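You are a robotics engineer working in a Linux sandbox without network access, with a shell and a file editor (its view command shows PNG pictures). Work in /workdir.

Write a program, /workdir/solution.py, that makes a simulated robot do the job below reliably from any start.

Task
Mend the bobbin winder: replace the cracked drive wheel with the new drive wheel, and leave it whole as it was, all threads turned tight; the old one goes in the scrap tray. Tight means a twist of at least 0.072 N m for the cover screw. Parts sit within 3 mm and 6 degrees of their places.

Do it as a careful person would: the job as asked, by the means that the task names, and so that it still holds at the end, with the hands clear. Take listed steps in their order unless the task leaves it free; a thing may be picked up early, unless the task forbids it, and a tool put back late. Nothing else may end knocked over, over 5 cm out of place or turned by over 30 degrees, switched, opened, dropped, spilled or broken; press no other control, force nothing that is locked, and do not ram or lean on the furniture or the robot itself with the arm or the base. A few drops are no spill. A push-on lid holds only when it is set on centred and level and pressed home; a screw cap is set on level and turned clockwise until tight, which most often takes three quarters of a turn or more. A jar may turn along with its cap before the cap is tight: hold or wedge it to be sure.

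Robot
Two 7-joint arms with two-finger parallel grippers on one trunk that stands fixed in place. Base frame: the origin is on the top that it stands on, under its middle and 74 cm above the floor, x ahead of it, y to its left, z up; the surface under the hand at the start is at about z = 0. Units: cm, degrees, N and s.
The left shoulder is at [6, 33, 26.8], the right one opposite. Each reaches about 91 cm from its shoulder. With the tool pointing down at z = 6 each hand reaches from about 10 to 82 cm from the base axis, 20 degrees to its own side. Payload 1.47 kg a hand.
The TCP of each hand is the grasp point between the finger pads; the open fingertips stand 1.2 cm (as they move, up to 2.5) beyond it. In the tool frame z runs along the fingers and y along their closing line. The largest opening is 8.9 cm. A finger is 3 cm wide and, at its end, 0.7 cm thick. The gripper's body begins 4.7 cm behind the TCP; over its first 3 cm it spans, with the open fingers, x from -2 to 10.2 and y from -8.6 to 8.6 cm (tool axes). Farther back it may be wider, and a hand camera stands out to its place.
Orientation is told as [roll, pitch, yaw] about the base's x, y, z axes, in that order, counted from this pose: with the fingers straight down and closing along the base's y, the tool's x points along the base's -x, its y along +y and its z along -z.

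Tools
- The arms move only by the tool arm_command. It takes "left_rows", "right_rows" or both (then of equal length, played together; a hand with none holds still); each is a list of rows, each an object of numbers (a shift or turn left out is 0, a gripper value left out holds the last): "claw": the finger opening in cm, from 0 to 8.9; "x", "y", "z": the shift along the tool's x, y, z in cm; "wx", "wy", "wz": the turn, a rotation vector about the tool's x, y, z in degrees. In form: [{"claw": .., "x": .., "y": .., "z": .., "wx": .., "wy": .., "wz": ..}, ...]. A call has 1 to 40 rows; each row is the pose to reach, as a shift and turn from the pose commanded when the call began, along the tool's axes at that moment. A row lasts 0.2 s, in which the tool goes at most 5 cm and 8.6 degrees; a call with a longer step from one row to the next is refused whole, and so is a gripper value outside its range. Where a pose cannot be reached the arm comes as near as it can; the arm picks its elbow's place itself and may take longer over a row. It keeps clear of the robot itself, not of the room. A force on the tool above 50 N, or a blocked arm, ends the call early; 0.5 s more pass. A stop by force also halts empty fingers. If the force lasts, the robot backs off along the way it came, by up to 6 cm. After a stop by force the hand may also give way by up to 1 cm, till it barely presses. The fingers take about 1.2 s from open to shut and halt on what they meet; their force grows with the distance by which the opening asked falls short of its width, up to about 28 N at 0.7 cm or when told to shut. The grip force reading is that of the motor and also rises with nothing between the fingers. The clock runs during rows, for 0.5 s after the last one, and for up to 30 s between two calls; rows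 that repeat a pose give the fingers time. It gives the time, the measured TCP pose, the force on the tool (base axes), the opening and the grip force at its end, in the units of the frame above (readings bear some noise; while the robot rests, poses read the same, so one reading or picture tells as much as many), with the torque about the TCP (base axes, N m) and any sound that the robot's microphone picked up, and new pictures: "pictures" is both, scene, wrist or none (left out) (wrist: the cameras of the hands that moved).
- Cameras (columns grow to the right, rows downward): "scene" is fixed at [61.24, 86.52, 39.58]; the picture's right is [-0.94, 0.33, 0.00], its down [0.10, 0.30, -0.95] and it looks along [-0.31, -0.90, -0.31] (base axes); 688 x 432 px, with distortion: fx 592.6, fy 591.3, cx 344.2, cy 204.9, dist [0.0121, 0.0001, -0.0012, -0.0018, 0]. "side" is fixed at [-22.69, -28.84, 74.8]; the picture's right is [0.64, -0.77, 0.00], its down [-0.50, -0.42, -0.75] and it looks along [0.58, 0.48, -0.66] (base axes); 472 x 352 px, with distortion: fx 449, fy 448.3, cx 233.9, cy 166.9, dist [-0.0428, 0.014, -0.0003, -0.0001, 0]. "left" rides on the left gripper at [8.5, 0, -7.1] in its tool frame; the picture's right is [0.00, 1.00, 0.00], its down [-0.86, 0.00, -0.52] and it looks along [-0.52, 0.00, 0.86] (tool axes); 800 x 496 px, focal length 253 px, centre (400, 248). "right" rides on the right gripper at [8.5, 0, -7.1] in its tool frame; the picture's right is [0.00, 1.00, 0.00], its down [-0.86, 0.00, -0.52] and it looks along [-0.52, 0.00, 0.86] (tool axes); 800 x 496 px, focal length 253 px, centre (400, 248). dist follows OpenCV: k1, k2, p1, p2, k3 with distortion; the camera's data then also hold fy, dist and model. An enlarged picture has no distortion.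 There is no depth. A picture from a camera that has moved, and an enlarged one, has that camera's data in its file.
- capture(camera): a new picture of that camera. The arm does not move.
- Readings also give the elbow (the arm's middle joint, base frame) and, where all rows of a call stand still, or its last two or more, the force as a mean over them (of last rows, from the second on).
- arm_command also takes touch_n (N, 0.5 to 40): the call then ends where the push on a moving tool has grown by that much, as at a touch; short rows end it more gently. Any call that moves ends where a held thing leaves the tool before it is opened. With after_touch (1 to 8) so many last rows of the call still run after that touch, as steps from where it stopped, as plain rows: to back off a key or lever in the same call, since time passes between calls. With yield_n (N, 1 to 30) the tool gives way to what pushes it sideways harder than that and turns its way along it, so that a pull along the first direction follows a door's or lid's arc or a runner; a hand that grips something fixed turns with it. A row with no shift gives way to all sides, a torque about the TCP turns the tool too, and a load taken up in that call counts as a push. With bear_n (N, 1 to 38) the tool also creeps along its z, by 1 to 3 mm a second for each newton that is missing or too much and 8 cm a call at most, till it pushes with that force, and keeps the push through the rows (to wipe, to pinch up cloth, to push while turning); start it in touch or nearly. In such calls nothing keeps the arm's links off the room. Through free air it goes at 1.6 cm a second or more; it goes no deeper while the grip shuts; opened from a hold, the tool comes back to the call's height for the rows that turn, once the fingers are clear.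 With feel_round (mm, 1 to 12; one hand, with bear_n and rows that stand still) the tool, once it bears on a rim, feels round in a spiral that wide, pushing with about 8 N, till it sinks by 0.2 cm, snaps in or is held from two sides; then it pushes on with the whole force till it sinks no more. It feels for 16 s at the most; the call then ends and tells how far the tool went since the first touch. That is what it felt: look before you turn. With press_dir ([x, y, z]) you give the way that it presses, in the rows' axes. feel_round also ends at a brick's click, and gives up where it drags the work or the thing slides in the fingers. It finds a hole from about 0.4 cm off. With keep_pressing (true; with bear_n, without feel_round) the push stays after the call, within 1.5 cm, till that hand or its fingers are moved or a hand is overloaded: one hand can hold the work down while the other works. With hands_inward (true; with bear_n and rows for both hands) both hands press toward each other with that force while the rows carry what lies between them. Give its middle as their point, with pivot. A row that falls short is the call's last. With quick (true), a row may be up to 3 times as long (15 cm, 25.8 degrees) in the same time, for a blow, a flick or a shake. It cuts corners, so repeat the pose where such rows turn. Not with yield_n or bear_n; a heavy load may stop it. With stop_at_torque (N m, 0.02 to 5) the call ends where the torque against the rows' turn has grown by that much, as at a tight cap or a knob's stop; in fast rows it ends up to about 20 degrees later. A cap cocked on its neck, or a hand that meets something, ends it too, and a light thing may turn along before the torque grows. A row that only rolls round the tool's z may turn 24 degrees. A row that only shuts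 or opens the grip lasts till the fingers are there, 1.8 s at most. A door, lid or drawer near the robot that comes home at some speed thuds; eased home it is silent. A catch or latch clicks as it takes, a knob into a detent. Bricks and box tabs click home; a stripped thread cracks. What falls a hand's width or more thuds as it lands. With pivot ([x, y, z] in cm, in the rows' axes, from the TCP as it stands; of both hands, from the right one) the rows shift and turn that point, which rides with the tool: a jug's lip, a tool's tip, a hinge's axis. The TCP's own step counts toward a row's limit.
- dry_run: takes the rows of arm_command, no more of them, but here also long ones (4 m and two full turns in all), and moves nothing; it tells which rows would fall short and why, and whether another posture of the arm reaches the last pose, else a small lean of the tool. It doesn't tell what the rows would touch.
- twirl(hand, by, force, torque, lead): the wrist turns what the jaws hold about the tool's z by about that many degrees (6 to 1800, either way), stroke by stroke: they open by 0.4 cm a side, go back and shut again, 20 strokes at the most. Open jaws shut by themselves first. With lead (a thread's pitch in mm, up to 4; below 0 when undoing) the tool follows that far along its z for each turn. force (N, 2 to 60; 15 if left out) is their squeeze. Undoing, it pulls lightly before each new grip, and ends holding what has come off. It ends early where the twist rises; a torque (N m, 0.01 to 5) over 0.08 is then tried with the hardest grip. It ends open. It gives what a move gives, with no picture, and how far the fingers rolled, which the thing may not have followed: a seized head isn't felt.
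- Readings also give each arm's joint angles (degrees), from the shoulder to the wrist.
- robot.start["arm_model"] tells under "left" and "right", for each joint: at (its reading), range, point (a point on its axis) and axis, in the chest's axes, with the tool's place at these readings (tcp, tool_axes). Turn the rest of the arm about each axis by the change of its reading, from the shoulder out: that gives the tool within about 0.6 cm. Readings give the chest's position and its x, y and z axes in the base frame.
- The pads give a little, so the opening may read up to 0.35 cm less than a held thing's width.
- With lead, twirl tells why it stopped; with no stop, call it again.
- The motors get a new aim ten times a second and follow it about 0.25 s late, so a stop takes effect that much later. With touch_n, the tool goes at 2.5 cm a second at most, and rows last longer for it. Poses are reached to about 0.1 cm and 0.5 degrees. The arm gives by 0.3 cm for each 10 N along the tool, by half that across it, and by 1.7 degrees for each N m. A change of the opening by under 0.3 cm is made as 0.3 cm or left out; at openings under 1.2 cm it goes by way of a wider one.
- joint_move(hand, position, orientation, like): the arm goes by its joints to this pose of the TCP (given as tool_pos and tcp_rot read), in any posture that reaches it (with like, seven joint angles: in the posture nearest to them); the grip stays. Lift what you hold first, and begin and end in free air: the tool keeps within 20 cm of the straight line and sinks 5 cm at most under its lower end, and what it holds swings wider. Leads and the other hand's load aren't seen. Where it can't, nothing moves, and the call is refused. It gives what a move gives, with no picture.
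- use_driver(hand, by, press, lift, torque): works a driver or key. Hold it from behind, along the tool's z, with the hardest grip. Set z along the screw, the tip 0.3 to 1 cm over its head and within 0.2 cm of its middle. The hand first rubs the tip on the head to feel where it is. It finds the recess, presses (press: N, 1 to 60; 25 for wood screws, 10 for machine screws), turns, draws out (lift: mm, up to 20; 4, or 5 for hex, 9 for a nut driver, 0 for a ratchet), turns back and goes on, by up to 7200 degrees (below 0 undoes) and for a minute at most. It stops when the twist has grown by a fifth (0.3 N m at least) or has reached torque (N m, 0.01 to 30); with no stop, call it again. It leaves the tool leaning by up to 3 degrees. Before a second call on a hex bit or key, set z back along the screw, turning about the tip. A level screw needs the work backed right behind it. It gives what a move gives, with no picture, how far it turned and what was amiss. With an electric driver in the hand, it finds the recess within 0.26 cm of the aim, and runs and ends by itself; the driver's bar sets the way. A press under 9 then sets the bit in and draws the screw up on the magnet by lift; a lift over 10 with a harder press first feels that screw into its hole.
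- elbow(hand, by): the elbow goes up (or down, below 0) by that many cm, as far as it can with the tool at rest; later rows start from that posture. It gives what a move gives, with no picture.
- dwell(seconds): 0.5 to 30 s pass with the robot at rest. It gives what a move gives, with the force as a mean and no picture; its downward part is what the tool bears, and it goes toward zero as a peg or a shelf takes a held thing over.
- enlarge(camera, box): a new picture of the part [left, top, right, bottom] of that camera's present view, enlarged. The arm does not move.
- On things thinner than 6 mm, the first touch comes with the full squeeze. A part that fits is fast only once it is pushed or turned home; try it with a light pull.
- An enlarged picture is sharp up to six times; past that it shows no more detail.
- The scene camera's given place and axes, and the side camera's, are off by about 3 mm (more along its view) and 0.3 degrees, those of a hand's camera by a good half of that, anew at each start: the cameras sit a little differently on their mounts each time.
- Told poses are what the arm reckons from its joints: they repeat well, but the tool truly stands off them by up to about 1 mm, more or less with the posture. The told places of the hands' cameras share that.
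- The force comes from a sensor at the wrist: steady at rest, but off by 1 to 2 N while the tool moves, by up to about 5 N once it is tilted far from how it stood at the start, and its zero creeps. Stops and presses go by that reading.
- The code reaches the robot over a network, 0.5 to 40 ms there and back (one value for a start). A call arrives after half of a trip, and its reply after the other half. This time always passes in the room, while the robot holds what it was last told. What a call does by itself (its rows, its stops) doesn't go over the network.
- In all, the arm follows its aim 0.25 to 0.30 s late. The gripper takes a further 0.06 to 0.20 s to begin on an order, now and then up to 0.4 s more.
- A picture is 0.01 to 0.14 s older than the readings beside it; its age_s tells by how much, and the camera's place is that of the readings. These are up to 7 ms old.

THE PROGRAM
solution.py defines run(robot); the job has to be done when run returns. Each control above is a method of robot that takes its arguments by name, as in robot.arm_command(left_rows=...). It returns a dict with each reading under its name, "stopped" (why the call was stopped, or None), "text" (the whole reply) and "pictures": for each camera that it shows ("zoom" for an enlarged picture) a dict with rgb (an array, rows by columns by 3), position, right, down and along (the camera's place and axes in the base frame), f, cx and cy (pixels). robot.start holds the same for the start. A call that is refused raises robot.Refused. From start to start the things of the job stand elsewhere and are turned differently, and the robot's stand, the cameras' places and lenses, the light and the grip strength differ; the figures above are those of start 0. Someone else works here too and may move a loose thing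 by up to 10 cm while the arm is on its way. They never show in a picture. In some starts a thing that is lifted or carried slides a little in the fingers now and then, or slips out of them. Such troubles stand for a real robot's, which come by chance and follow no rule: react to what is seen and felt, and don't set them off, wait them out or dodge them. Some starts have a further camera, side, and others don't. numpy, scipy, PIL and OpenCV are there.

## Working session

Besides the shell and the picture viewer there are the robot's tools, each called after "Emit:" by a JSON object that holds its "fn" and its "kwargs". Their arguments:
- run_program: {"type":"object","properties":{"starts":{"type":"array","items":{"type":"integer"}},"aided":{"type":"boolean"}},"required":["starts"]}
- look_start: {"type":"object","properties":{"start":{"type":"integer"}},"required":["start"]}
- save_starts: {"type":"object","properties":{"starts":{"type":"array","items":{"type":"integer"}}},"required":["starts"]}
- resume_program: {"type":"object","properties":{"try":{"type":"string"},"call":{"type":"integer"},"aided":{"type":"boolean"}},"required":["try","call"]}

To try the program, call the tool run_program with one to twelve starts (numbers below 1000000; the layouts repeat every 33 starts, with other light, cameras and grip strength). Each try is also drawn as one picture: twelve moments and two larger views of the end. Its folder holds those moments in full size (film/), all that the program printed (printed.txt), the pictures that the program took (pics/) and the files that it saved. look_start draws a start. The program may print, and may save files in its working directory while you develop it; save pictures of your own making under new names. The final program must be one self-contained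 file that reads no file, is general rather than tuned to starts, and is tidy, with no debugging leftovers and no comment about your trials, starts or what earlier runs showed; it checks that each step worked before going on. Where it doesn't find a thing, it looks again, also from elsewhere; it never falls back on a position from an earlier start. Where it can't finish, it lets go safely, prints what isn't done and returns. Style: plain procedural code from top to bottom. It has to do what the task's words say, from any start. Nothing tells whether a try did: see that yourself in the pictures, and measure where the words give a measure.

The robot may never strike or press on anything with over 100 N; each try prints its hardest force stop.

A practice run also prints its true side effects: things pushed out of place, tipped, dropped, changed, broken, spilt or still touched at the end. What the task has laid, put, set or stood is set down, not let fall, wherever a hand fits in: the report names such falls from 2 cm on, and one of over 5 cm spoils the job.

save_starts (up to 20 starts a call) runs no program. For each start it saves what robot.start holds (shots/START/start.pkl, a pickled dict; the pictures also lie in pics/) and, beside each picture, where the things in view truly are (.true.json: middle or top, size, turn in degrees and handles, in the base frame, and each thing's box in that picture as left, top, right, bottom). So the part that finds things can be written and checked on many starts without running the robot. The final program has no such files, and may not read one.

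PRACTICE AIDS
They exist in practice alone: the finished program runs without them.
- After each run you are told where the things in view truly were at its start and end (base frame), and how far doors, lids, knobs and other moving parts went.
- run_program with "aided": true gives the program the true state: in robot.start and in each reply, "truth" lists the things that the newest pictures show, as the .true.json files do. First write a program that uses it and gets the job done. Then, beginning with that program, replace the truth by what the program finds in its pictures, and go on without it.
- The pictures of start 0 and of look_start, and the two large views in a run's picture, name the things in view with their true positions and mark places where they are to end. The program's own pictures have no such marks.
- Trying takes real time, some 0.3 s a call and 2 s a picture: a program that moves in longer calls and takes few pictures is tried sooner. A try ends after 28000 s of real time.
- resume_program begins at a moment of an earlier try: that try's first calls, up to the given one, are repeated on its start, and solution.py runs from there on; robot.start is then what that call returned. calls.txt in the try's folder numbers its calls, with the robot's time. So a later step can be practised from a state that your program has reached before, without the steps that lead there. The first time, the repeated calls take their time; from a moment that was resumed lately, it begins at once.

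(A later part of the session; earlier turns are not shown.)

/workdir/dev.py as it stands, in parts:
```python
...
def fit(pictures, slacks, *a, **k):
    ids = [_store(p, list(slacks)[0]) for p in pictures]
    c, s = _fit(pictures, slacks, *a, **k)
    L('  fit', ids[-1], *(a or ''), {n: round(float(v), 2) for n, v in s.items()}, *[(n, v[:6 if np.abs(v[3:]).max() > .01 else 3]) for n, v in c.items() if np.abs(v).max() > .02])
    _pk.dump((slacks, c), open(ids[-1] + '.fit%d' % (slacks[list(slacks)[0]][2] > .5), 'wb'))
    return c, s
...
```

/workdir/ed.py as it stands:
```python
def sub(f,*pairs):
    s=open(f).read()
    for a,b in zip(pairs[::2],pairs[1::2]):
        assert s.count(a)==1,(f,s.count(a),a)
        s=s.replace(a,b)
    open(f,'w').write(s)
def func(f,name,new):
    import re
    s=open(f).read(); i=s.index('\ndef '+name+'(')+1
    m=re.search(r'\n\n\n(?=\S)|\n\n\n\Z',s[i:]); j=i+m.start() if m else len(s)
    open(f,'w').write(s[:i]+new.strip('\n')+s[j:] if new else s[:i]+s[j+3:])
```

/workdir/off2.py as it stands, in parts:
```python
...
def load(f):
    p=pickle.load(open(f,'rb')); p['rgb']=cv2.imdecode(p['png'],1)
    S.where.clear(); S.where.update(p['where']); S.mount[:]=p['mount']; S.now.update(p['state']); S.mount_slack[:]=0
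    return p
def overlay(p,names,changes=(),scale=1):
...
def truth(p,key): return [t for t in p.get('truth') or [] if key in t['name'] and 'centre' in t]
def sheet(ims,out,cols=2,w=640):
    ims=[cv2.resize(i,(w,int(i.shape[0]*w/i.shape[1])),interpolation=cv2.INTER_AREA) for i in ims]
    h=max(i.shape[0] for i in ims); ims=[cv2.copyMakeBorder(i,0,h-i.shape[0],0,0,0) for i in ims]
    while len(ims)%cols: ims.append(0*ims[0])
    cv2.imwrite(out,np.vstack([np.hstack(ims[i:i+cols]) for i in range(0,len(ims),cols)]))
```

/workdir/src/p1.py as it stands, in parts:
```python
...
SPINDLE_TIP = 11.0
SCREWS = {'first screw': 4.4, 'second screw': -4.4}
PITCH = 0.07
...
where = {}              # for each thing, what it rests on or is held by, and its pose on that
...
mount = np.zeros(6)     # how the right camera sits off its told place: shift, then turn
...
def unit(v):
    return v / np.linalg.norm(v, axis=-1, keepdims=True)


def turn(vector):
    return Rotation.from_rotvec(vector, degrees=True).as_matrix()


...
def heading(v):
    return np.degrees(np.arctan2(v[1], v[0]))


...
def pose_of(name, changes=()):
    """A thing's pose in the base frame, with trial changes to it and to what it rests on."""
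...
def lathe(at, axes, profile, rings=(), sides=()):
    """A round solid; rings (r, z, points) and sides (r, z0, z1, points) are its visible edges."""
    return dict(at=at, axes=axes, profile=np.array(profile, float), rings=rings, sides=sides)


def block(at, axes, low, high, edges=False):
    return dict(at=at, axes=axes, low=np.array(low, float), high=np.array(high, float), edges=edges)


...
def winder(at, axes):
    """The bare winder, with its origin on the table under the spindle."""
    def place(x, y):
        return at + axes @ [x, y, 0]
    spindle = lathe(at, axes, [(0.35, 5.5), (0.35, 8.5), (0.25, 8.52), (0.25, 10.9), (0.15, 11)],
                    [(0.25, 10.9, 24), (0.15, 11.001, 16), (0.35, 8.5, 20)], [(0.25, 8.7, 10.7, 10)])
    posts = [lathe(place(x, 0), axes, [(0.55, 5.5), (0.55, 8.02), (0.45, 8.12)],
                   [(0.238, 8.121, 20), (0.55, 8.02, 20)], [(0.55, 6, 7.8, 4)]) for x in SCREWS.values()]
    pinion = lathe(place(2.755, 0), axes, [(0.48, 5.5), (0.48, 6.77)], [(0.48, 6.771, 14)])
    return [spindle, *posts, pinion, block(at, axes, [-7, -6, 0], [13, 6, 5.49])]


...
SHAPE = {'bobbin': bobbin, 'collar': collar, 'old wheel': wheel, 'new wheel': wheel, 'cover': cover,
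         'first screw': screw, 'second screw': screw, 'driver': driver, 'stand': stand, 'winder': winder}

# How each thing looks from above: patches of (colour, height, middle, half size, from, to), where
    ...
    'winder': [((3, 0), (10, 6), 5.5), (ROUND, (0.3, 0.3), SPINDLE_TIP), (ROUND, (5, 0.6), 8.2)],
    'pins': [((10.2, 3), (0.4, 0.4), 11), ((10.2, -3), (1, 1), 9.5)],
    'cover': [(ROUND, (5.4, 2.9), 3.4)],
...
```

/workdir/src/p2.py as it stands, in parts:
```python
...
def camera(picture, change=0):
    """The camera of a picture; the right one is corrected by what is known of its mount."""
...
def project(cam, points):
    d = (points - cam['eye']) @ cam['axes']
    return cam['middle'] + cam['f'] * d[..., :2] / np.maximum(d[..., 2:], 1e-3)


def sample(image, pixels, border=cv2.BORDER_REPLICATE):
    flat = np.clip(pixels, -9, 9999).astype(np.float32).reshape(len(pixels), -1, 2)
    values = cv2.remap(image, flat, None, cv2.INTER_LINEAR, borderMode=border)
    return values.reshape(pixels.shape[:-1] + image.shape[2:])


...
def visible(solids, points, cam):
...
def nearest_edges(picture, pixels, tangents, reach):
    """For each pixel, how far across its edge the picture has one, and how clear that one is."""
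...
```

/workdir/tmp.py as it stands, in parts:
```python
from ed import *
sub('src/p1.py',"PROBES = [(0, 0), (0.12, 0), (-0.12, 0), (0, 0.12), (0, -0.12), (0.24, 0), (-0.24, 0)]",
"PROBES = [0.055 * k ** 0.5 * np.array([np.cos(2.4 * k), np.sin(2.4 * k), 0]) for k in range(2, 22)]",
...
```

View /workdir/v/a.png

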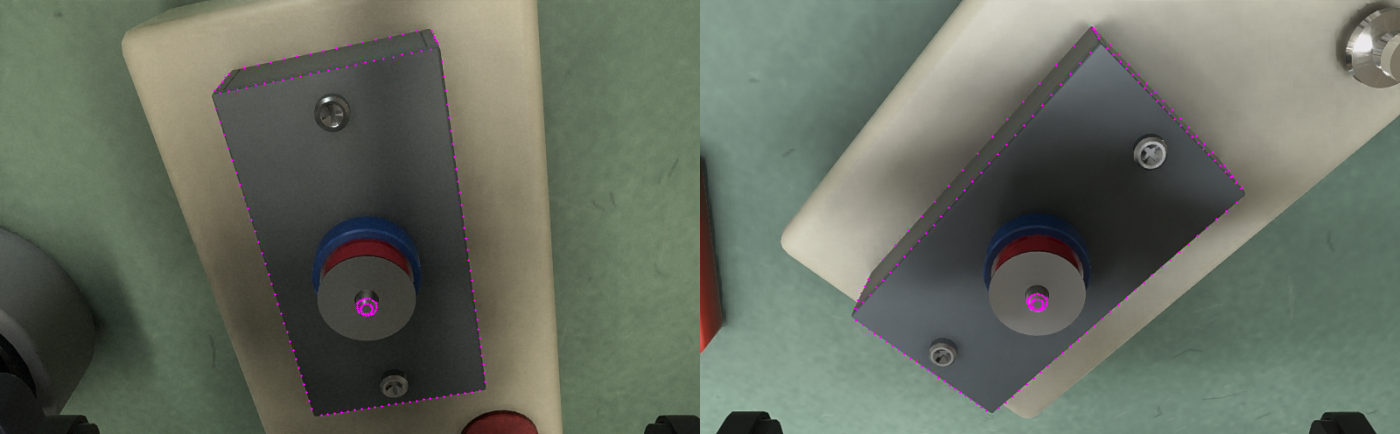

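```bash
cd /workdir && cat > t1.py <<'E'
from off2 import *
from scipy.optimize import least_squares
# measure silhouette offsets of the body's top edges for a sharp box, as a function of the view angle
rows=[]
for run in sorted(glob.glob('runs/02[45]_start*')):
    fs=[f for f in sorted(glob.glob(run+'/*_winder.pkl'))][:7]
    st=run+'/step02.state'
    if not os.path.exists(st):
        continue
    st=pickle.load(open(st,'rb'))
    for f in fs[:5]:
        p=load(f); S.where.update(st['where']); S.mount[:]=st['mount']
        cam=S.camera(p); at,ax=S.pose_of('winder'); eye=(cam['eye']-at)@ax
        for side,(a,b,n) in enumerate([((-5.5,6),(11.5,6),(0,1)),((-5.5,-6),(11.5,-6),(0,-1)),((-7,-4.5),(-7,4.5),(-1,0)),((13,-4.5),(13,4.5),(1,0))]):
            n=np.r_[n,0.]; loc=np.c_[np.linspace(a,b,40),np.full(40,5.5)]-0.1*n
            if (eye-loc[0])@n>-0.3: continue
            pts=at+loc@ax.T
            solids=[s for k in S.where if k in S.SHAPE and k!='winder' for s in S.SHAPE[k](*S.pose_of(k))]
            ok=S.visible(solids+p['fingers'],pts,cam)
            if ok.sum()<8: continue
            pts=pts[ok]; px=S.project(cam,pts); al=ax@S.unit(loc[-1]-loc[0]); tg=S.unit(S.project(cam,pts+.01*al)-px)
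            gap,w,nm=S.nearest_edges(p,px,tg,12)
            sl=((S.project(cam,pts+1e-3*(ax@n))-px)*nm).sum(1)/1e-3
            d=gap/sl-0.1; good=w>.2
            if good.sum()<8: continue
            ang=np.degrees(np.arctan2(-(eye-loc[0])@n,eye[2]-5.5))
            rows.append((side,ang,np.median(d[good]),np.std(d[good]),good.sum())); print(f[5:],np.array(rows[-1]).round(3).tolist())
E
python3 t1.py
```

```text
024_start13/005_winder.pkl [1.0, 30.573, -0.18, 0.006, 30.0]
024_start13/005_winder.pkl [2.0, 1.892, 0.01, 0.003, 29.0]
024_start13/005_winder.pkl [3.0, 44.105, -0.292, 0.219, 10.0]
024_start13/007_winder.pkl [1.0, 30.638, -0.184, 0.008, 30.0]
024_start13/007_winder.pkl [2.0, 1.936, 0.01, 0.003, 30.0]
024_start13/008_winder.pkl [1.0, 30.638, -0.182, 0.007, 30.0]
024_start13/008_winder.pkl [2.0, 1.936, 0.01, 0.003, 29.0]
024_start13/008_winder.pkl [3.0, 44.037, -0.287, 0.223, 8.0]
024_start13/009_winder.pkl [0.0, 35.361, -0.216, 0.002, 30.0]
024_start13/009_winder.pkl [2.0, 13.758, -0.112, 0.002, 34.0]
024_start13/010_winder.pkl [0.0, 6.147, -0.072, 0.012, 23.0]
024_start13/010_winder.pkl [1.0, 26.086, -0.152, 0.008, 37.0]
024_start13/010_winder.pkl [2.0, 35.552, -0.251, 0.009, 10.0]
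024_start14/005_winder.pkl [1.0, 35.056, -0.189, 0.009, 33.0]
024_start14/005_winder.pkl [2.0, 30.265, -0.206, 0.004, 11.0]
024_start14/007_winder.pkl [1.0, 35.055, -0.204, 0.007, 32.0]
024_start14/007_winder.pkl [2.0, 30.291, -0.2, 0.003, 11.0]
024_start14/008_winder.pkl [1.0, 35.068, -0.211, 0.007, 33.0]
024_start14/008_winder.pkl [2.0, 30.304, -0.204, 0.001, 11.0]
024_start14/009_winder.pkl [0.0, 15.825, -0.136, 0.003, 34.0]
024_start14/009_winder.pkl [1.0, 17.11, -0.123, 0.005, 33.0]
024_start14/010_winder.pkl [0.0, 33.123, -0.223, 0.007, 34.0]
024_start14/010_winder.pkl [2.0, 31.212, -0.145, 0.003, 10.0]
024_start15/005_winder.pkl [0.0, 4.604, -0.031, 0.006, 24.0]
024_start15/005_winder.pkl [1.0, 27.356, -0.247, 0.011, 38.0]
024_start15/005_winder.pkl [2.0, 36.599, -0.226, 0.002, 10.0]
024_start15/006_winder.pkl [0.0, 4.54, -0.033, 0.006, 23.0]
024_start15/006_winder.pkl [1.0, 27.394, -0.241, 0.01, 38.0]
024_start15/006_winder.pkl [2.0, 36.574, -0.23, 0.079, 10.0]
024_start15/007_winder.pkl [0.0, 2.467, -0.358, 0.016, 36.0]
024_start15/007_winder.pkl [1.0, 28.97, 0.112, 0.002, 30.0]
024_start15/007_winder.pkl [3.0, 45.304, -0.238, 0.261, 8.0]
024_start15/008_winder.pkl [0.0, 36.352, -0.187, 0.013, 29.0]
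024_start15/009_winder.pkl [0.0, 12.704, -0.024, 0.007, 26.0]
024_start15/009_winder.pkl [1.0, 19.61, -0.278, 0.005, 30.0]
024_start15/009_winder.pkl [2.0, 37.305, -0.262, 0.099, 10.0]
024_start2/005_winder.pkl [1.0, 32.339, -0.209, 0.007, 29.0]
024_start2/005_winder.pkl [2.0, 4.685, -0.022, 0.002, 30.0]
024_start2/005_winder.pkl [3.0, 42.52, -0.299, 0.011, 18.0]
024_start2/006_winder.pkl [1.0, 32.321, -0.214, 0.007, 30.0]
024_start2/006_winder.pkl [2.0, 4.625, -0.021, 0.003, 30.0]
024_start2/006_winder.pkl [3.0, 42.553, -0.298, 0.004, 20.0]
024_start2/007_winder.pkl [0.0, 34.529, -0.239, 0.004, 28.0]
024_start2/007_winder.pkl [2.0, 9.526, -0.076, 0.018, 33.0]
024_start2/007_winder.pkl [3.0, 39.799, -0.249, 0.004, 11.0]
024_start2/008_winder.pkl [0.0, 10.856, -0.108, 0.01, 25.0]
024_start2/008_winder.pkl [1.0, 22.021, -0.169, 0.007, 32.0]
024_start2/008_winder.pkl [2.0, 37.643, -0.272, 0.003, 11.0]
024_start2/009_winder.pkl [1.0, 34.626, -0.256, 0.006, 27.0]
024_start2/009_winder.pkl [2.0, 11.292, -0.101, 0.002, 34.0]
024_start24/005_winder.pkl [0.0, 10.156, -0.049, 0.005, 39.0]
024_start24/005_winder.pkl [1.0, 22.728, -0.195, 0.003, 32.0]
024_start24/006_winder.pkl [0.0, 10.161, -0.047, 0.005, 39.0]
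024_start24/006_winder.pkl [1.0, 22.738, -0.196, 0.003, 32.0]
024_start24/007_winder.pkl [0.0, 35.865, -0.286, 0.011, 31.0]
024_start24/007_winder.pkl [2.0, 22.876, -0.211, 0.025, 39.0]
024_start24/008_winder.pkl [1.0, 32.172, -0.17, 0.054, 35.0]
024_start24/008_winder.pkl [2.0, 32.476, -0.242, 0.032, 11.0]
024_start24/009_winder.pkl [0.0, 10.412, -0.073, 0.003, 34.0]
024_start24/009_winder.pkl [1.0, 21.79, -0.168, 0.004, 32.0]
024_start27/005_winder.pkl [1.0, 38.378, -0.303, 0.004, 9.0]
024_start27/005_winder.pkl [2.0, 22.099, -0.149, 0.002, 32.0]
024_start27/007_winder.pkl [1.0, 38.211, -0.295, 0.005, 32.0]
024_start27/007_winder.pkl [2.0, 22.193, -0.161, 0.001, 31.0]
024_start27/008_winder.pkl [1.0, 38.211, -0.292, 0.004, 31.0]
024_start27/008_winder.pkl [2.0, 22.193, -0.159, 0.001, 34.0]
024_start27/009_winder.pkl [0.0, 24.593, -0.191, 0.005, 32.0]
024_start27/009_winder.pkl [1.0, 8.163, -0.057, 0.004, 38.0]
024_start27/010_winder.pkl [0.0, 27.696, -0.197, 0.006, 38.0]
024_start27/010_winder.pkl [1.0, 4.288, -0.022, 0.003, 24.0]
024_start27/010_winder.pkl [2.0, 36.431, -0.263, 0.007, 10.0]
024_start50/005_winder.pkl [1.0, 35.112, -0.247, 0.005, 32.0]
024_start50/005_winder.pkl [2.0, 21.776, -0.163, 0.001, 34.0]
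024_start50/006_winder.pkl [1.0, 35.086, -0.248, 0.005, 31.0]
024_start50/006_winder.pkl [2.0, 21.7, -0.155, 0.001, 35.0]
024_start50/007_winder.pkl [0.0, 23.923, -0.193, 0.003, 32.0]
024_start50/007_winder.pkl [1.0, 8.604, -0.044, 0.023, 38.0]
024_start50/008_winder.pkl [0.0, 27.605, -0.221, 0.004, 38.0]
024_start50/008_winder.pkl [1.0, 4.12, 0.0, 0.008, 23.0]
024_start50/008_winder.pkl [2.0, 35.563, -0.242, 0.005, 10.0]
024_start50/009_winder.pkl [1.0, 35.16, -0.235, 0.005, 30.0]
024_start50/009_winder.pkl [2.0, 20.777, -0.131, 0.001, 34.0]
024_start8/005_winder.pkl [1.0, 30.747, -0.246, 0.004, 35.0]
024_start8/005_winder.pkl [2.0, 33.831, -0.237, 0.002, 10.0]
024_start8/006_winder.pkl [1.0, 30.599, -0.238, 0.004, 36.0]
024_start8/006_winder.pkl [2.0, 33.809, -0.236, 0.004, 10.0]
024_start8/007_winder.pkl [0.0, 8.886, -0.072, 0.004, 37.0]
024_start8/007_winder.pkl [1.0, 24.019, -0.179, 0.003, 32.0]
024_start8/008_winder.pkl [0.0, 35.728, -0.249, 0.002, 33.0]
024_start8/008_winder.pkl [2.0, 26.674, -0.123, 0.027, 40.0]
024_start8/009_winder.pkl [0.0, 6.948, -0.025, 0.004, 24.0]
024_start8/009_winder.pkl [1.0, 24.765, -0.199, 0.004, 35.0]
024_start8/009_winder.pkl [2.0, 35.795, -0.225, 0.004, 11.0]
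025_start0/005_winder.pkl [0.0, 12.031, -0.095, 0.007, 37.0]
025_start0/005_winder.pkl [1.0, 21.47, -0.171, 0.009, 31.0]
025_start0/006_winder.pkl [0.0, 12.059, -0.097, 0.007, 36.0]
025_start0/006_winder.pkl [1.0, 21.445, -0.171, 0.006, 32.0]
025_start0/007_winder.pkl [0.0, 36.102, -0.257, 0.002, 31.0]
025_start0/007_winder.pkl [2.0, 24.529, -0.292, 0.058, 40.0]
025_start0/008_winder.pkl [1.0, 33.216, -0.258, 0.007, 34.0]
025_start0/008_winder.pkl [2.0, 31.374, -0.204, 0.002, 10.0]
025_start0/009_winder.pkl [0.0, 4.639, -0.037, 0.013, 37.0]
025_start0/009_winder.pkl [1.0, 26.959, -0.221, 0.01, 30.0]
025_start2/005_winder.pkl [1.0, 32.57, -0.224, 0.009, 29.0]
025_start2/005_winder.pkl [2.0, 4.712, -0.012, 0.004, 30.0]
025_start2/005_winder.pkl [3.0, 42.619, -0.29, 0.005, 19.0]
025_start2/006_winder.pkl [1.0, 32.541, -0.218, 0.01, 30.0]
025_start2/006_winder.pkl [2.0, 4.691, -0.013, 0.003, 30.0]
025_start2/006_winder.pkl [3.0, 42.615, -0.289, 0.005, 19.0]
025_start2/007_winder.pkl [0.0, 34.645, -0.234, 0.004, 29.0]
025_start2/007_winder.pkl [2.0, 9.429, -0.078, 0.018, 33.0]
025_start2/007_winder.pkl [3.0, 39.811, -0.218, 0.002, 9.0]
025_start2/008_winder.pkl [0.0, 10.854, -0.106, 0.009, 25.0]
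025_start2/008_winder.pkl [1.0, 22.07, -0.163, 0.006, 32.0]
025_start2/008_winder.pkl [2.0, 37.71, -0.252, 0.003, 11.0]
025_start2/009_winder.pkl [1.0, 34.598, -0.248, 0.009, 28.0]
025_start2/009_winder.pkl [2.0, 11.284, -0.088, 0.003, 33.0]
025_start50/005_winder.pkl [1.0, 34.959, -0.209, 0.006, 32.0]
025_start50/005_winder.pkl [2.0, 21.531, -0.131, 0.001, 35.0]
025_start50/006_winder.pkl [1.0, 34.973, -0.232, 0.006, 31.0]
025_start50/006_winder.pkl [2.0, 21.54, -0.153, 0.001, 35.0]
025_start50/007_winder.pkl [0.0, 23.949, -0.177, 0.004, 32.0]
025_start50/007_winder.pkl [1.0, 8.582, -0.053, 0.023, 38.0]
025_start50/008_winder.pkl [0.0, 27.613, -0.198, 0.002, 38.0]
025_start50/008_winder.pkl [1.0, 3.981, -0.008, 0.007, 23.0]
025_start50/008_winder.pkl [2.0, 35.396, -0.227, 0.006, 10.0]
025_start50/009_winder.pkl [1.0, 35.095, -0.239, 0.005, 31.0]
025_start50/009_winder.pkl [2.0, 20.671, -0.147, 0.001, 34.0]
025_start8/005_winder.pkl [1.0, 30.551, -0.201, 0.013, 35.0]
025_start8/005_winder.pkl [2.0, 33.845, -0.251, 0.011, 10.0]
025_start8/006_winder.pkl [1.0, 30.563, -0.216, 0.014, 36.0]
025_start8/006_winder.pkl [2.0, 33.767, -0.258, 0.006, 10.0]
025_start8/007_winder.pkl [0.0, 8.694, -0.09, 0.023, 37.0]
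025_start8/007_winder.pkl [1.0, 24.304, -0.191, 0.016, 32.0]
025_start8/008_winder.pkl [0.0, 35.697, -0.248, 0.009, 33.0]
025_start8/008_winder.pkl [2.0, 26.48, -0.163, 0.024, 40.0]
025_start8/009_winder.pkl [0.0, 7.053, -0.048, 0.007, 24.0]
025_start8/009_winder.pkl [1.0, 24.777, -0.196, 0.014, 35.0]
025_start8/009_winder.pkl [2.0, 35.85, -0.287, 0.014, 11.0]
```

```bash
cd /workdir && grep -E "EXP|fit" runs/026_start0/log.txt | sed -e "s/array//g; s/'//g; s/  */ /g; s/, / /g; s/\[ /[/g; s/first screw/s1/g; s/second screw/s2/g" | cut -c1-230 | head -70; ls runs/026_start0 | grep pkl | tr '\n' ' '
```

```text
 320.6 #4 fit 001_cover [0. 0. 0.] {cover: 0.96 s1: 0.65 s2: 0.67 all: 0.82} (cover ([0.  -0.06 0.01 0.  -0.  -0.3 ])) (s1 ([0.  -0.05 0.1 ])) (s2 ([0.  -0.02 0.02]))
 331.0 #14 fit 002_winder [0. 0. 0.] {winder: 0.7 new wheel: 1.0 all: 0.85} (winder ([0.02 0.02 0.  -0.  0.  -0.68])) (new wheel ([0.02 -0.03 -0. ]))
 332.1 #17 fit 003_cover [0. 0. 0.] {cover: 0.95 all: 0.95} (cover ([-0.06 -0.04 0.01 -0.07 -0.04 0.1 ]))
 332.1 #17 fit 003_cover [0. 0. 0.] {cover: 0.94 all: 0.94} (cover ([-0.06 -0.04 0.01 -0.07 -0.04 0.1 ]))
 340.6 #20 fit 004_winder [0. 0. 0.] {winder: 0.78 cover: 0.94 s1: 0.91 s2: 0.75 all: 0.87} (winder ([-0.04 -0.11 0. ])) (cover ([0.01 0.01 -0.01 -0.04 -0.14 0.07])) (s1 ([0.08 -0.06 0. ])) (s2 ([0.  -0.06 0. ]))
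 342.6 #23 fit 005_winder [0. 0. 0.] {winder: 0.85 cover: 0.94 s1: 0.93 s2: 0.78 all: 0.89} (cover ([0.03 -0.01 -0.01 -0.04 0.06 -0.06])) (s1 ([0.03 -0.01 0. ]))
 342.6 #23 EXP up 0 0 [([-0.02 0.03 6.65]) ([4.46 0.01 9.95]) ([-4.42 -0.04 9.96])] [([18.6 4.2 8.1] 0) ([18.4 8.6 9.2] 0) ([18.6 -0.3 9.1] 0)]
 344.5 #25 fit 006_winder [0. 0. 0.] {winder: 0.73 cover: 0.93 s1: 0.7 s2: 0.56 all: 0.77} (winder ([-0.05 -0.05 0. ])) (cover ([-0.01 0.01 -0.01 0.05 -0.08 -0.08])) (s1 ([0.04 0.01 0. ])) (s2 ([0.03 0.07 0. ]))
 344.5 #25 EXP dn 0 0 [([-0.1  -0.05 6.16]) ([4.39 -0.12 9.46]) ([-4.49 -0.11 9.47])] [([18.5 4.2 7.6] 0) ([18.4 8.6 8.7] 1) ([18.5 -0.2 8.9] 27)] [0.1 -0.2 -0.4] None
 348.3 #29 fit 007_winder [0. 0. 0.] {winder: 0.76 cover: 0.94 s1: 0.76 s2: 0.78 all: 0.84} (cover ([-0.01 0.  -0.  -0.01 -0.  -0.12])) (s1 ([-0.02 0.09 -0. ])) (s2 ([0.02 0.03 0. ]))
 348.3 #29 EXP up 0.1 0 [([0.1  0.01 6.73]) ([4.58 -0.06 10.03]) ([-4.3  -0.04 10.03])] [([18.5 4.1 8.2] 0) ([18.4 8.4 9.3] 0) ([18.6 -0.4 9.2] 0)]
 350.2 #31 fit 008_winder [0. 0. 0.] {winder: 0.8 cover: 0.94 s1: 0.61 s2: 0.56 all: 0.77} (winder ([0.02 -0.06 0. ])) (cover ([0.01 0.  0.01 -0.04 0.01 -0.11])) (s1 ([-0.06 0.05 -0. ])) (s2 ([0.04 -0.02 0. ]))
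 350.2 #31 EXP dn 0.1 0 [([0.07 0.04 6.16]) ([4.55 -0.03 9.46]) ([-4.33 -0.01 9.46])] [([18.6 4.1 7.6] 0) ([18.4 8.6 8.7] 0) ([18.6 -0.2 8.6] 0)] [0.1 0. -0.6] None
 354.0 #35 fit 009_winder [0. 0. 0.] {winder: 0.8 cover: 0.95 s1: 0.67 s2: 0.56 all: 0.79} (cover ([0.01 0.01 0.  -0.03 0.04 -0.04])) (s1 ([-0.07 0.04 -0. ])) (s2 ([0.04 -0.02 0. ]))
 354.0 #35 EXP up -0.1 0 [([-0.13 0.  6.71]) ([4.35 -0.06 10.01]) ([-4.53 -0.05 10.01])] [([18.5 4.3 8.2] 0) ([18.4 8.8 9.2] 0) ([18.6 0.0 9.2] 0)]
 355.9 #37 fit 010_winder [0. 0. 0.] {winder: 0.75 cover: 0.93 s1: 0.83 s2: 0.7 all: 0.83} (winder ([-0.06 -0.04 0. ])) (cover ([0.01 0.01 0.  -0.02 -0.09 -0.11])) (s1 ([0.02 0.08 0. ])) (s2 ([0.02 -0.  0. ]))
 355.9 #37 EXP dn -0.1 0 [([-0.09 -0.01 6.15]) ([4.4  -0.07 9.45]) ([-4.48 -0.05 9.46])] [([18.5 4.3 7.6] 0) ([18.4 8.6 8.7] 0) ([18.6 -0.2 8.6] 0)] [-0.2 -0.3 -0.6] None
 359.7 #41 fit 011_winder [0. 0. 0.] {winder: 0.66 cover: 0.93 s1: 0.83 s2: 0.57 all: 0.79} (cover ([0.02 -0.04 0.03 -0.03 0.  -0.11])) (s1 ([-0.01 0.08 0. ]))
 359.7 #41 EXP up 0 0.1 [([-0.  0.11 6.69]) ([4.46 0.06 10.02]) ([-4.42 0.03 9.97])] [([18.6 4.2 8.1] 0) ([18.4 8.5 9.2] 0) ([18.7 -0.3 9.2] 0)]
 361.6 #43 fit 012_winder [0. 0. 0.] {winder: 0.63 cover: 0.93 s1: 0.89 s2: 0.68 all: 0.81} (winder ([-0.05 0.  0. ])) (cover ([0.  -0.01 0.01 0.02 0.04 -0.16])) (s1 ([-0.05 0.04 -0. ])) (s2 ([-0.02 -0.04 0. ]))
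 361.6 #43 EXP dn 0 0.1 [([-0.02 0.09 6.18]) ([4.44 0.03 9.51]) ([-4.44 0.02 9.46])] [([18.6 4.2 7.6] 0) ([18.4 8.6 8.7] 0) ([18.7 -0.2 8.7] 0)] [0.1 0. -0.6] None
 365.4 #47 fit 013_winder [0. 0. 0.] {winder: 0.76 cover: 0.91 s1: 0.81 s2: 0.84 all: 0.85} (cover ([0.01 -0.01 0.01 -0.04 0.02 -0.04])) (s1 ([-0.07 -0.02 -0. ])) (s2 ([-0.04 -0.04 -0. ]))
 365.4 #47 EXP up 0 -0.1 [([-0.01 -0.08 6.73]) ([4.48 -0.15 10.03]) ([-4.4  -0.16 10.04])] [([18.4 4.2 8.2] 0) ([18.2 8.6 9.2] 0) ([18.4 -0.2 9.2] 0)]
 367.8 #49 fit 014_winder [0. 0. 0.] {winder: 0.78 cover: 0.94 s1: 0.48 s2: 0.43 all: 0.72} (winder ([-0.06 0.  -0. ])) (cover ([0.01 0.  0.02 0.02 0.15 0.12])) (s1 ([0.  -0.04 -0. ]))
 367.8 #49 EXP dn 0 -0.1 [([0.05 0.01 6.1 ]) ([4.54 -0.08 9.4 ]) ([-4.34 -0.06 9.41])] [([18.5 4.1 7.5] 0) ([18.9 8.5 8.6] 1) ([18.6 -0.2 8.8] 17)] [2.7 -1.4 -0.9] stopped in row 6 (right hand): the force on the tool changed by as
 371.6 #53 fit 015_winder [0. 0. 0.] {winder: 0.83 cover: 0.97 s1: 0.52 s2: 0.48 all: 0.75} (winder ([-0.06 0.02 -0. ])) (cover ([0.03 0.02 -0.02 0.02 0.13 0.05])) (s1 ([-0.05 0.04 -0. ]))
 371.6 #53 EXP up 0.16 0 [([0.13 -0.05 6.65]) ([4.61 -0.11 9.95]) ([-4.27 -0.12 9.95])] [([18.5 4.1 8.1] 0) ([18.9 8.4 9.2] 1) ([18.6 -0.2 9.2] 0)]
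 373.6 #55 fit 016_winder [0. 0. 0.] {winder: 0.71 cover: 0.92 s1: 0.65 s2: 0.57 all: 0.76} (winder ([-0.08 -0.02 0. ])) (cover ([0.02 -0.02 -0.01 -0.  0.24 0.04])) (s1 ([-0.05 0.08 -0. ]))
 373.6 #55 EXP dn 0.16 0 [([0.12 0.01 6.19]) ([4.6  -0.05 9.49]) ([-4.28 -0.06 9.49])] [([18.5 4.1 7.7] 0) ([18.9 8.4 8.7] 1) ([18.6 -0.2 8.7] 2)] [0.5 2.4 0.3] None
 374.8 #56 EXP stuck
 if move(at(dx dy 6.7) shift=0.1 touch_n=3): L(EXP stuck); raise ValueError
001_cover.pkl 002_winder.pkl 003_cover.pkl 004_winder.pkl 005_winder.pkl 006_winder.pkl 007_winder.pkl 008_winder.pkl 009_winder.pkl 010_winder.pkl 011_winder.pkl 012_winder.pkl 013_winder.pkl 014_winder.pkl 015_winder.pkl 016_winder.pkl 
```

```bash
cd /workdir && cat > t1.py <<'E'
from ed import *
sub('src/p1.py',
'''    return [spindle, *posts, pinion, block(at, axes, [-7, -6, 0], [13, 6, 5.49])]
''',
'''    return [spindle, *posts, pinion]


def body(at, axes):
    """The winder's body: a box whose rounded top edges show as outlines against the table."""
    rims = [lathe(at + axes @ start, axes @ turn(swing), [(0.5, 0), (0.5, length)], sides=[(0.5, 1, length - 1, n)])
            for start, swing, length, n in (([-6.5, 5.5, 5], [0, 90, 0], 19, 24), ([-6.5, -5.5, 5], [0, 90, 0], 19, 24),
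                                            ([-6.5, 5.5, 5], [90, 0, 0], 11, 12), ([12.5, 5.5, 5], [90, 0, 0], 11, 12))]
    return [*rims, block(at, axes, [-7, -6, 0], [13, 6, 5]), block(at, axes, [-6.5, -5.5, 0], [12.5, 5.5, 5.49])]
''',
"'stand': stand, 'winder': winder}", "'stand': stand,\n         'winder': winder, 'body': body}",
"    'pins': [((10.2, 3), (0.4, 0.4), 11), ((10.2, -3), (1, 1), 9.5)],", "    'body': [((10.2, 3), (0.4, 0.4), 11), ((10.2, -3), (1, 1), 9.5)],")
E
grep -n "pins" src/*.py; cat > t2.py <<'E'
from off2 import *
ims=[]
for f in ['004','006','014','016']:
    p=load('runs/026_start0/%s_winder.pkl'%f); ims.append(overlay(p,[]))
sheet(ims,'v/a.png',2,800)
E
python3 t2.py
```

```text
src/p1.py:243:    'pins': [((10.2, 3), (0.4, 0.4), 11), ((10.2, -3), (1, 1), 9.5)],
src/p3.py:37:    near = [name for name in family(working_on) if name != 'pins']
src/p4.py:132:    where['pins'] = 'winder', ZERO, LEVEL
src/p4.py:533:    if 'pins' in where and aim['left'][0][2] < 30:
```

View /workdir/v/a.png

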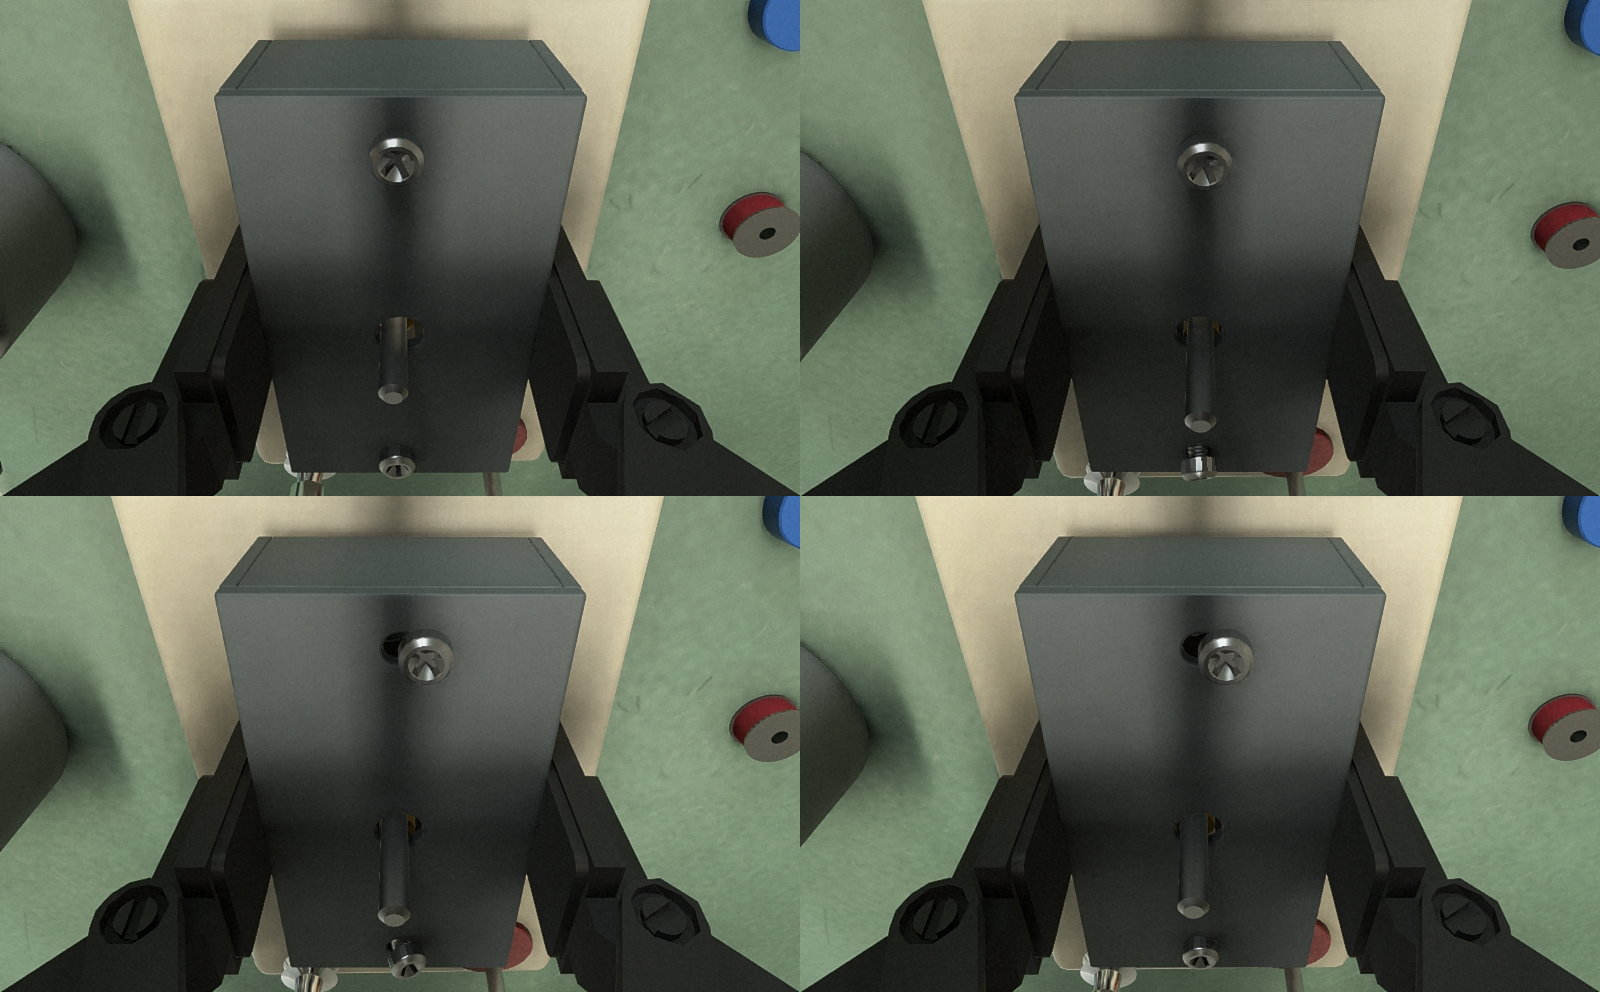

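```bash
cd /workdir && python3 t1.py && sed -i "s/'pins'/'body'/" src/p3.py src/p4.py && cat > t2.py <<'E'
from off2 import *
ims=[]
for k in range(4,17):
    p=load('runs/026_start0/%03d_winder.pkl'%k); S.where['body']=S.where.pop('pins')
    slacks = {'winder': (0.2, 0.2, 0.1, 0, 0, 1.0), 'body':(0,)*6, 'cover': (0.05, 0.05, 0.02, 0.3, 0.5, 0.5), **{s: (0.07, 0.07, 0.01, 0, 0, 0) for s in S.SCREWS}}
    c,s=S.fit([p],slacks)
    w=S.pose_of('winder',c)
    rel=lambda n:(S.pose_of(n,c)[0]-w[0])@w[1]
    print(k,{n[:3]:round(float(v),2) for n,v in s.items()},'winder',w[0],round(S.heading(w[1][:,0]),2),'cover',rel('cover'),round(S.heading((w[1].T@S.pose_of('cover',c)[1])[:,0]),2),[rel(n)[:2] for n in S.SCREWS],[t['tilt'] for t in truth(p,'screw')])
    if k in(4,6): ims.append(overlay(p,list(slacks),c))
sheet(ims,'v/a.png',2,800)
E
python3 t2.py
```

```text
4 {'win': 0.62, 'bod': 1.0, 'cov': 0.94, 'fir': 0.91, 'sec': 0.76, 'all': 0.86} winder [18.52  4.12 -0.01] -88.68 cover [-0.17  0.14  6.78] -0.99 [array([ 4.3 , -0.01]), array([-4.57,  0.14])] [0, 0, 0]
5 {'win': 0.51, 'bod': 1.0, 'cov': 0.94, 'fir': 0.93, 'sec': 0.78, 'all': 0.84} winder [18.5   4.14  0.01] -88.78 cover [-0.05  0.07  6.67] -0.33 [array([ 4.46, -0.01]), array([-4.44,  0.05])] [0, 0, 0]
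6 {'win': 0.61, 'bod': 0.84, 'cov': 0.93, 'fir': 0.69, 'sec': 0.57, 'all': 0.76} winder [18.51  4.11  0.02] -89.08 cover [-0.11  0.    6.17] -0.41 [array([ 4.41, -0.08]), array([-4.47,  0.04])] [1, 27, 0]
7 {'win': 0.51, 'bod': 1.0, 'cov': 0.94, 'fir': 0.76, 'sec': 0.78, 'all': 0.82} winder [18.52  4.12 -0.  ] -88.84 cover [0.1  0.05 6.76] -0.61 [array([4.56, 0.03]), array([-4.28,  0.06])] [0, 0, 0]
8 {'win': 0.61, 'bod': 0.88, 'cov': 0.94, 'fir': 0.65, 'sec': 0.56, 'all': 0.76} winder [18.5   4.11  0.02] -89.15 cover [0.03 0.09 6.16] -0.32 [array([4.45, 0.05]), array([-4.33,  0.04])] [0, 0, 0]
9 {'win': 0.56, 'bod': 1.0, 'cov': 0.95, 'fir': 0.67, 'sec': 0.56, 'all': 0.77} winder [18.52  4.14  0.01] -88.87 cover [-0.14  0.05  6.72] -0.56 [array([ 4.27, -0.01]), array([-4.49,  0.01])] [0, 0, 0]
10 {'win': 0.71, 'bod': 0.84, 'cov': 0.94, 'fir': 0.81, 'sec': 0.71, 'all': 0.83} winder [18.49  4.1   0.02] -89.19 cover [-0.13  0.07  6.15] -0.26 [array([4.36, 0.07]), array([-4.51,  0.02])] [0, 0, 0]
11 {'win': 0.62, 'bod': 0.95, 'cov': 0.93, 'fir': 0.83, 'sec': 0.57, 'all': 0.79} winder [18.48  4.12 -0.02] -88.97 cover [-0.04  0.15  6.7 ] -0.19 [array([4.41, 0.14]), array([-4.45,  0.09])] [0, 0, 0]
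12 {'win': 0.63, 'bod': 0.81, 'cov': 0.93, 'fir': 0.89, 'sec': 0.68, 'all': 0.81} winder [18.5   4.11 -0.  ] -89.05 cover [-0.05  0.13  6.19] -0.16 [array([4.36, 0.1 ]), array([-4.48,  0.04])] [0, 0, 0]
13 {'win': 0.49, 'bod': 1.0, 'cov': 0.91, 'fir': 0.81, 'sec': 0.84, 'all': 0.82} winder [18.5   4.13  0.  ] -88.8 cover [-0.03 -0.04  6.74] -0.54 [array([ 4.39, -0.18]), array([-4.45, -0.12])] [0, 0, 0]
14 {'win': 0.59, 'bod': 0.84, 'cov': 0.93, 'fir': 0.54, 'sec': 0.43, 'all': 0.71} winder [18.43  4.15  0.  ] -88.77 cover [0.06 0.14 6.1 ] -0.91 [array([ 4.55, -0.05]), array([-4.31,  0.14])] [1, 17, 0]
15 {'win': 0.53, 'bod': 1.0, 'cov': 0.97, 'fir': 0.52, 'sec': 0.48, 'all': 0.73} winder [18.44  4.17  0.01] -88.49 cover [0.14 0.08 6.69] -0.93 [array([ 4.58, -0.02]), array([-4.24,  0.09])] [1, 0, 0]
16 {'win': 0.49, 'bod': 0.88, 'cov': 0.93, 'fir': 0.61, 'sec': 0.57, 'all': 0.73} winder [18.43  4.16  0.02] -88.35 cover [0.12 0.11 6.21] -1.05 [array([4.57, 0.03]), array([-4.24,  0.13])] [1, 2, 0]
```

View /workdir/v/a.png

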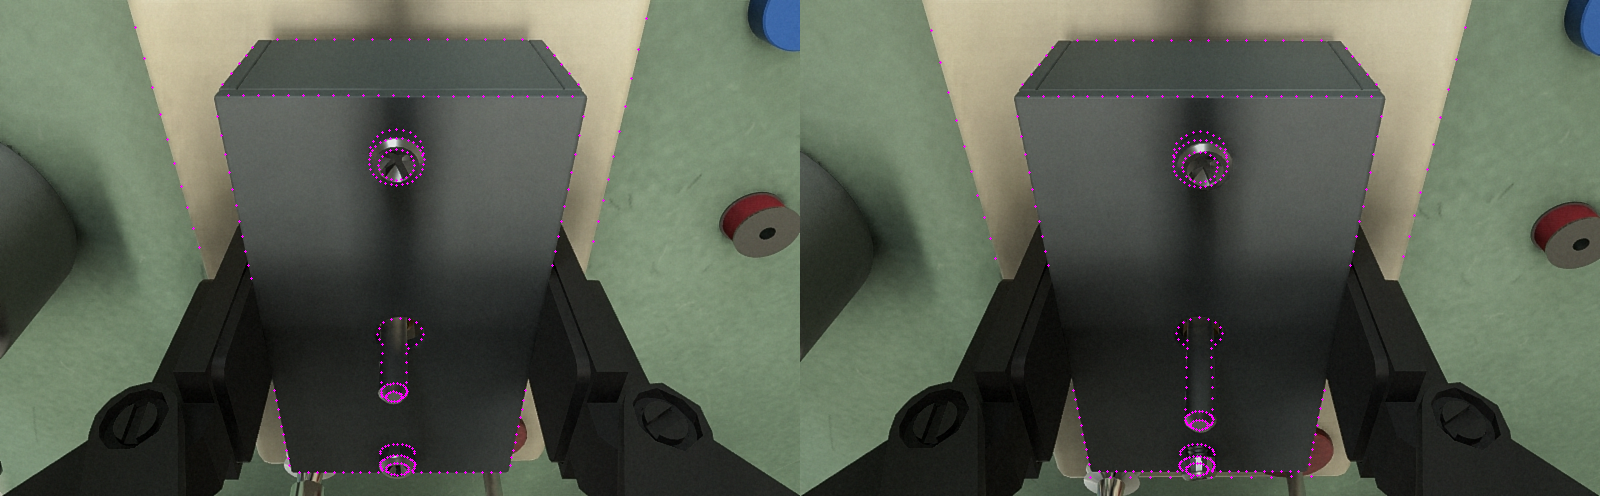

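```bash
cd /workdir && cat > t2.py <<'E'
from off2 import *
def patch(p,at,half):
    cam=S.camera(p); 
    line=np.arange(-half,half+.001,0.02); x,y=np.meshgrid(line,line)
    view=S.unit(at-cam['eye']); u=S.unit(np.cross(view,cam['axes'][:,1])); v=np.cross(view,u)
    return S.sample(np.sqrt(p['rgb'].astype(np.float32)),S.project(cam,at+x[...,None]*u+y[...,None]*v))
ims=[]
for k in range(5,17,2):
    out=[]
    a=load('runs/026_start0/%03d_winder.pkl'%k); A=[patch(a,S.pose_of(s)[0]-.15*S.UP,.5) for s in S.SCREWS]
    b=load('runs/026_start0/%03d_winder.pkl'%(k+1)); B=[patch(b,S.pose_of(s)[0]-.15*S.UP,.9) for s in S.SCREWS]
    for x,y in zip(A,B):
        m=cv2.matchTemplate(y,x,cv2.TM_CCOEFF_NORMED); i=np.unravel_index(m.argmax(),m.shape)
        near=m[20-4:20+5,20-4:20+5].max()
        out.append((np.round((np.array(i)-20)*.02,2).tolist(),round(float(m.max()),2),round(float(near),2)))
        ims+= [np.uint8(cv2.copyMakeBorder(x,20,20,20,20,0)**2)[...,::-1],np.uint8(y**2)[...,::-1]]
    print(k,out,[t['tilt'] for t in truth(b,'screw')][:2])
sheet(ims,'v/a.png',8,180)
E
python3 t2.py
```

```text
5 [([-0.08, -0.16], 0.56, 0.52), ([-0.1, -0.16], 0.82, 0.54)] [1, 27]
7 [([0.06, 0.04], 0.93, 0.93), ([0.14, 0.04], 0.85, 0.51)] [0, 0]
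9 [([-0.1, -0.04], 0.92, 0.91), ([-0.16, 0.0], 0.96, 0.41)] [0, 0]
11 [([0.02, 0.0], 0.95, 0.95), ([0.04, 0.0], 0.91, 0.91)] [0, 0]
13 [([-0.16, -0.36], 0.73, 0.34), ([-0.08, -0.4], 0.19, 0.11)] [1, 17]
15 [([-0.02, 0.06], 0.93, 0.93), ([0.0, 0.04], 0.96, 0.96)] [1, 2]
```

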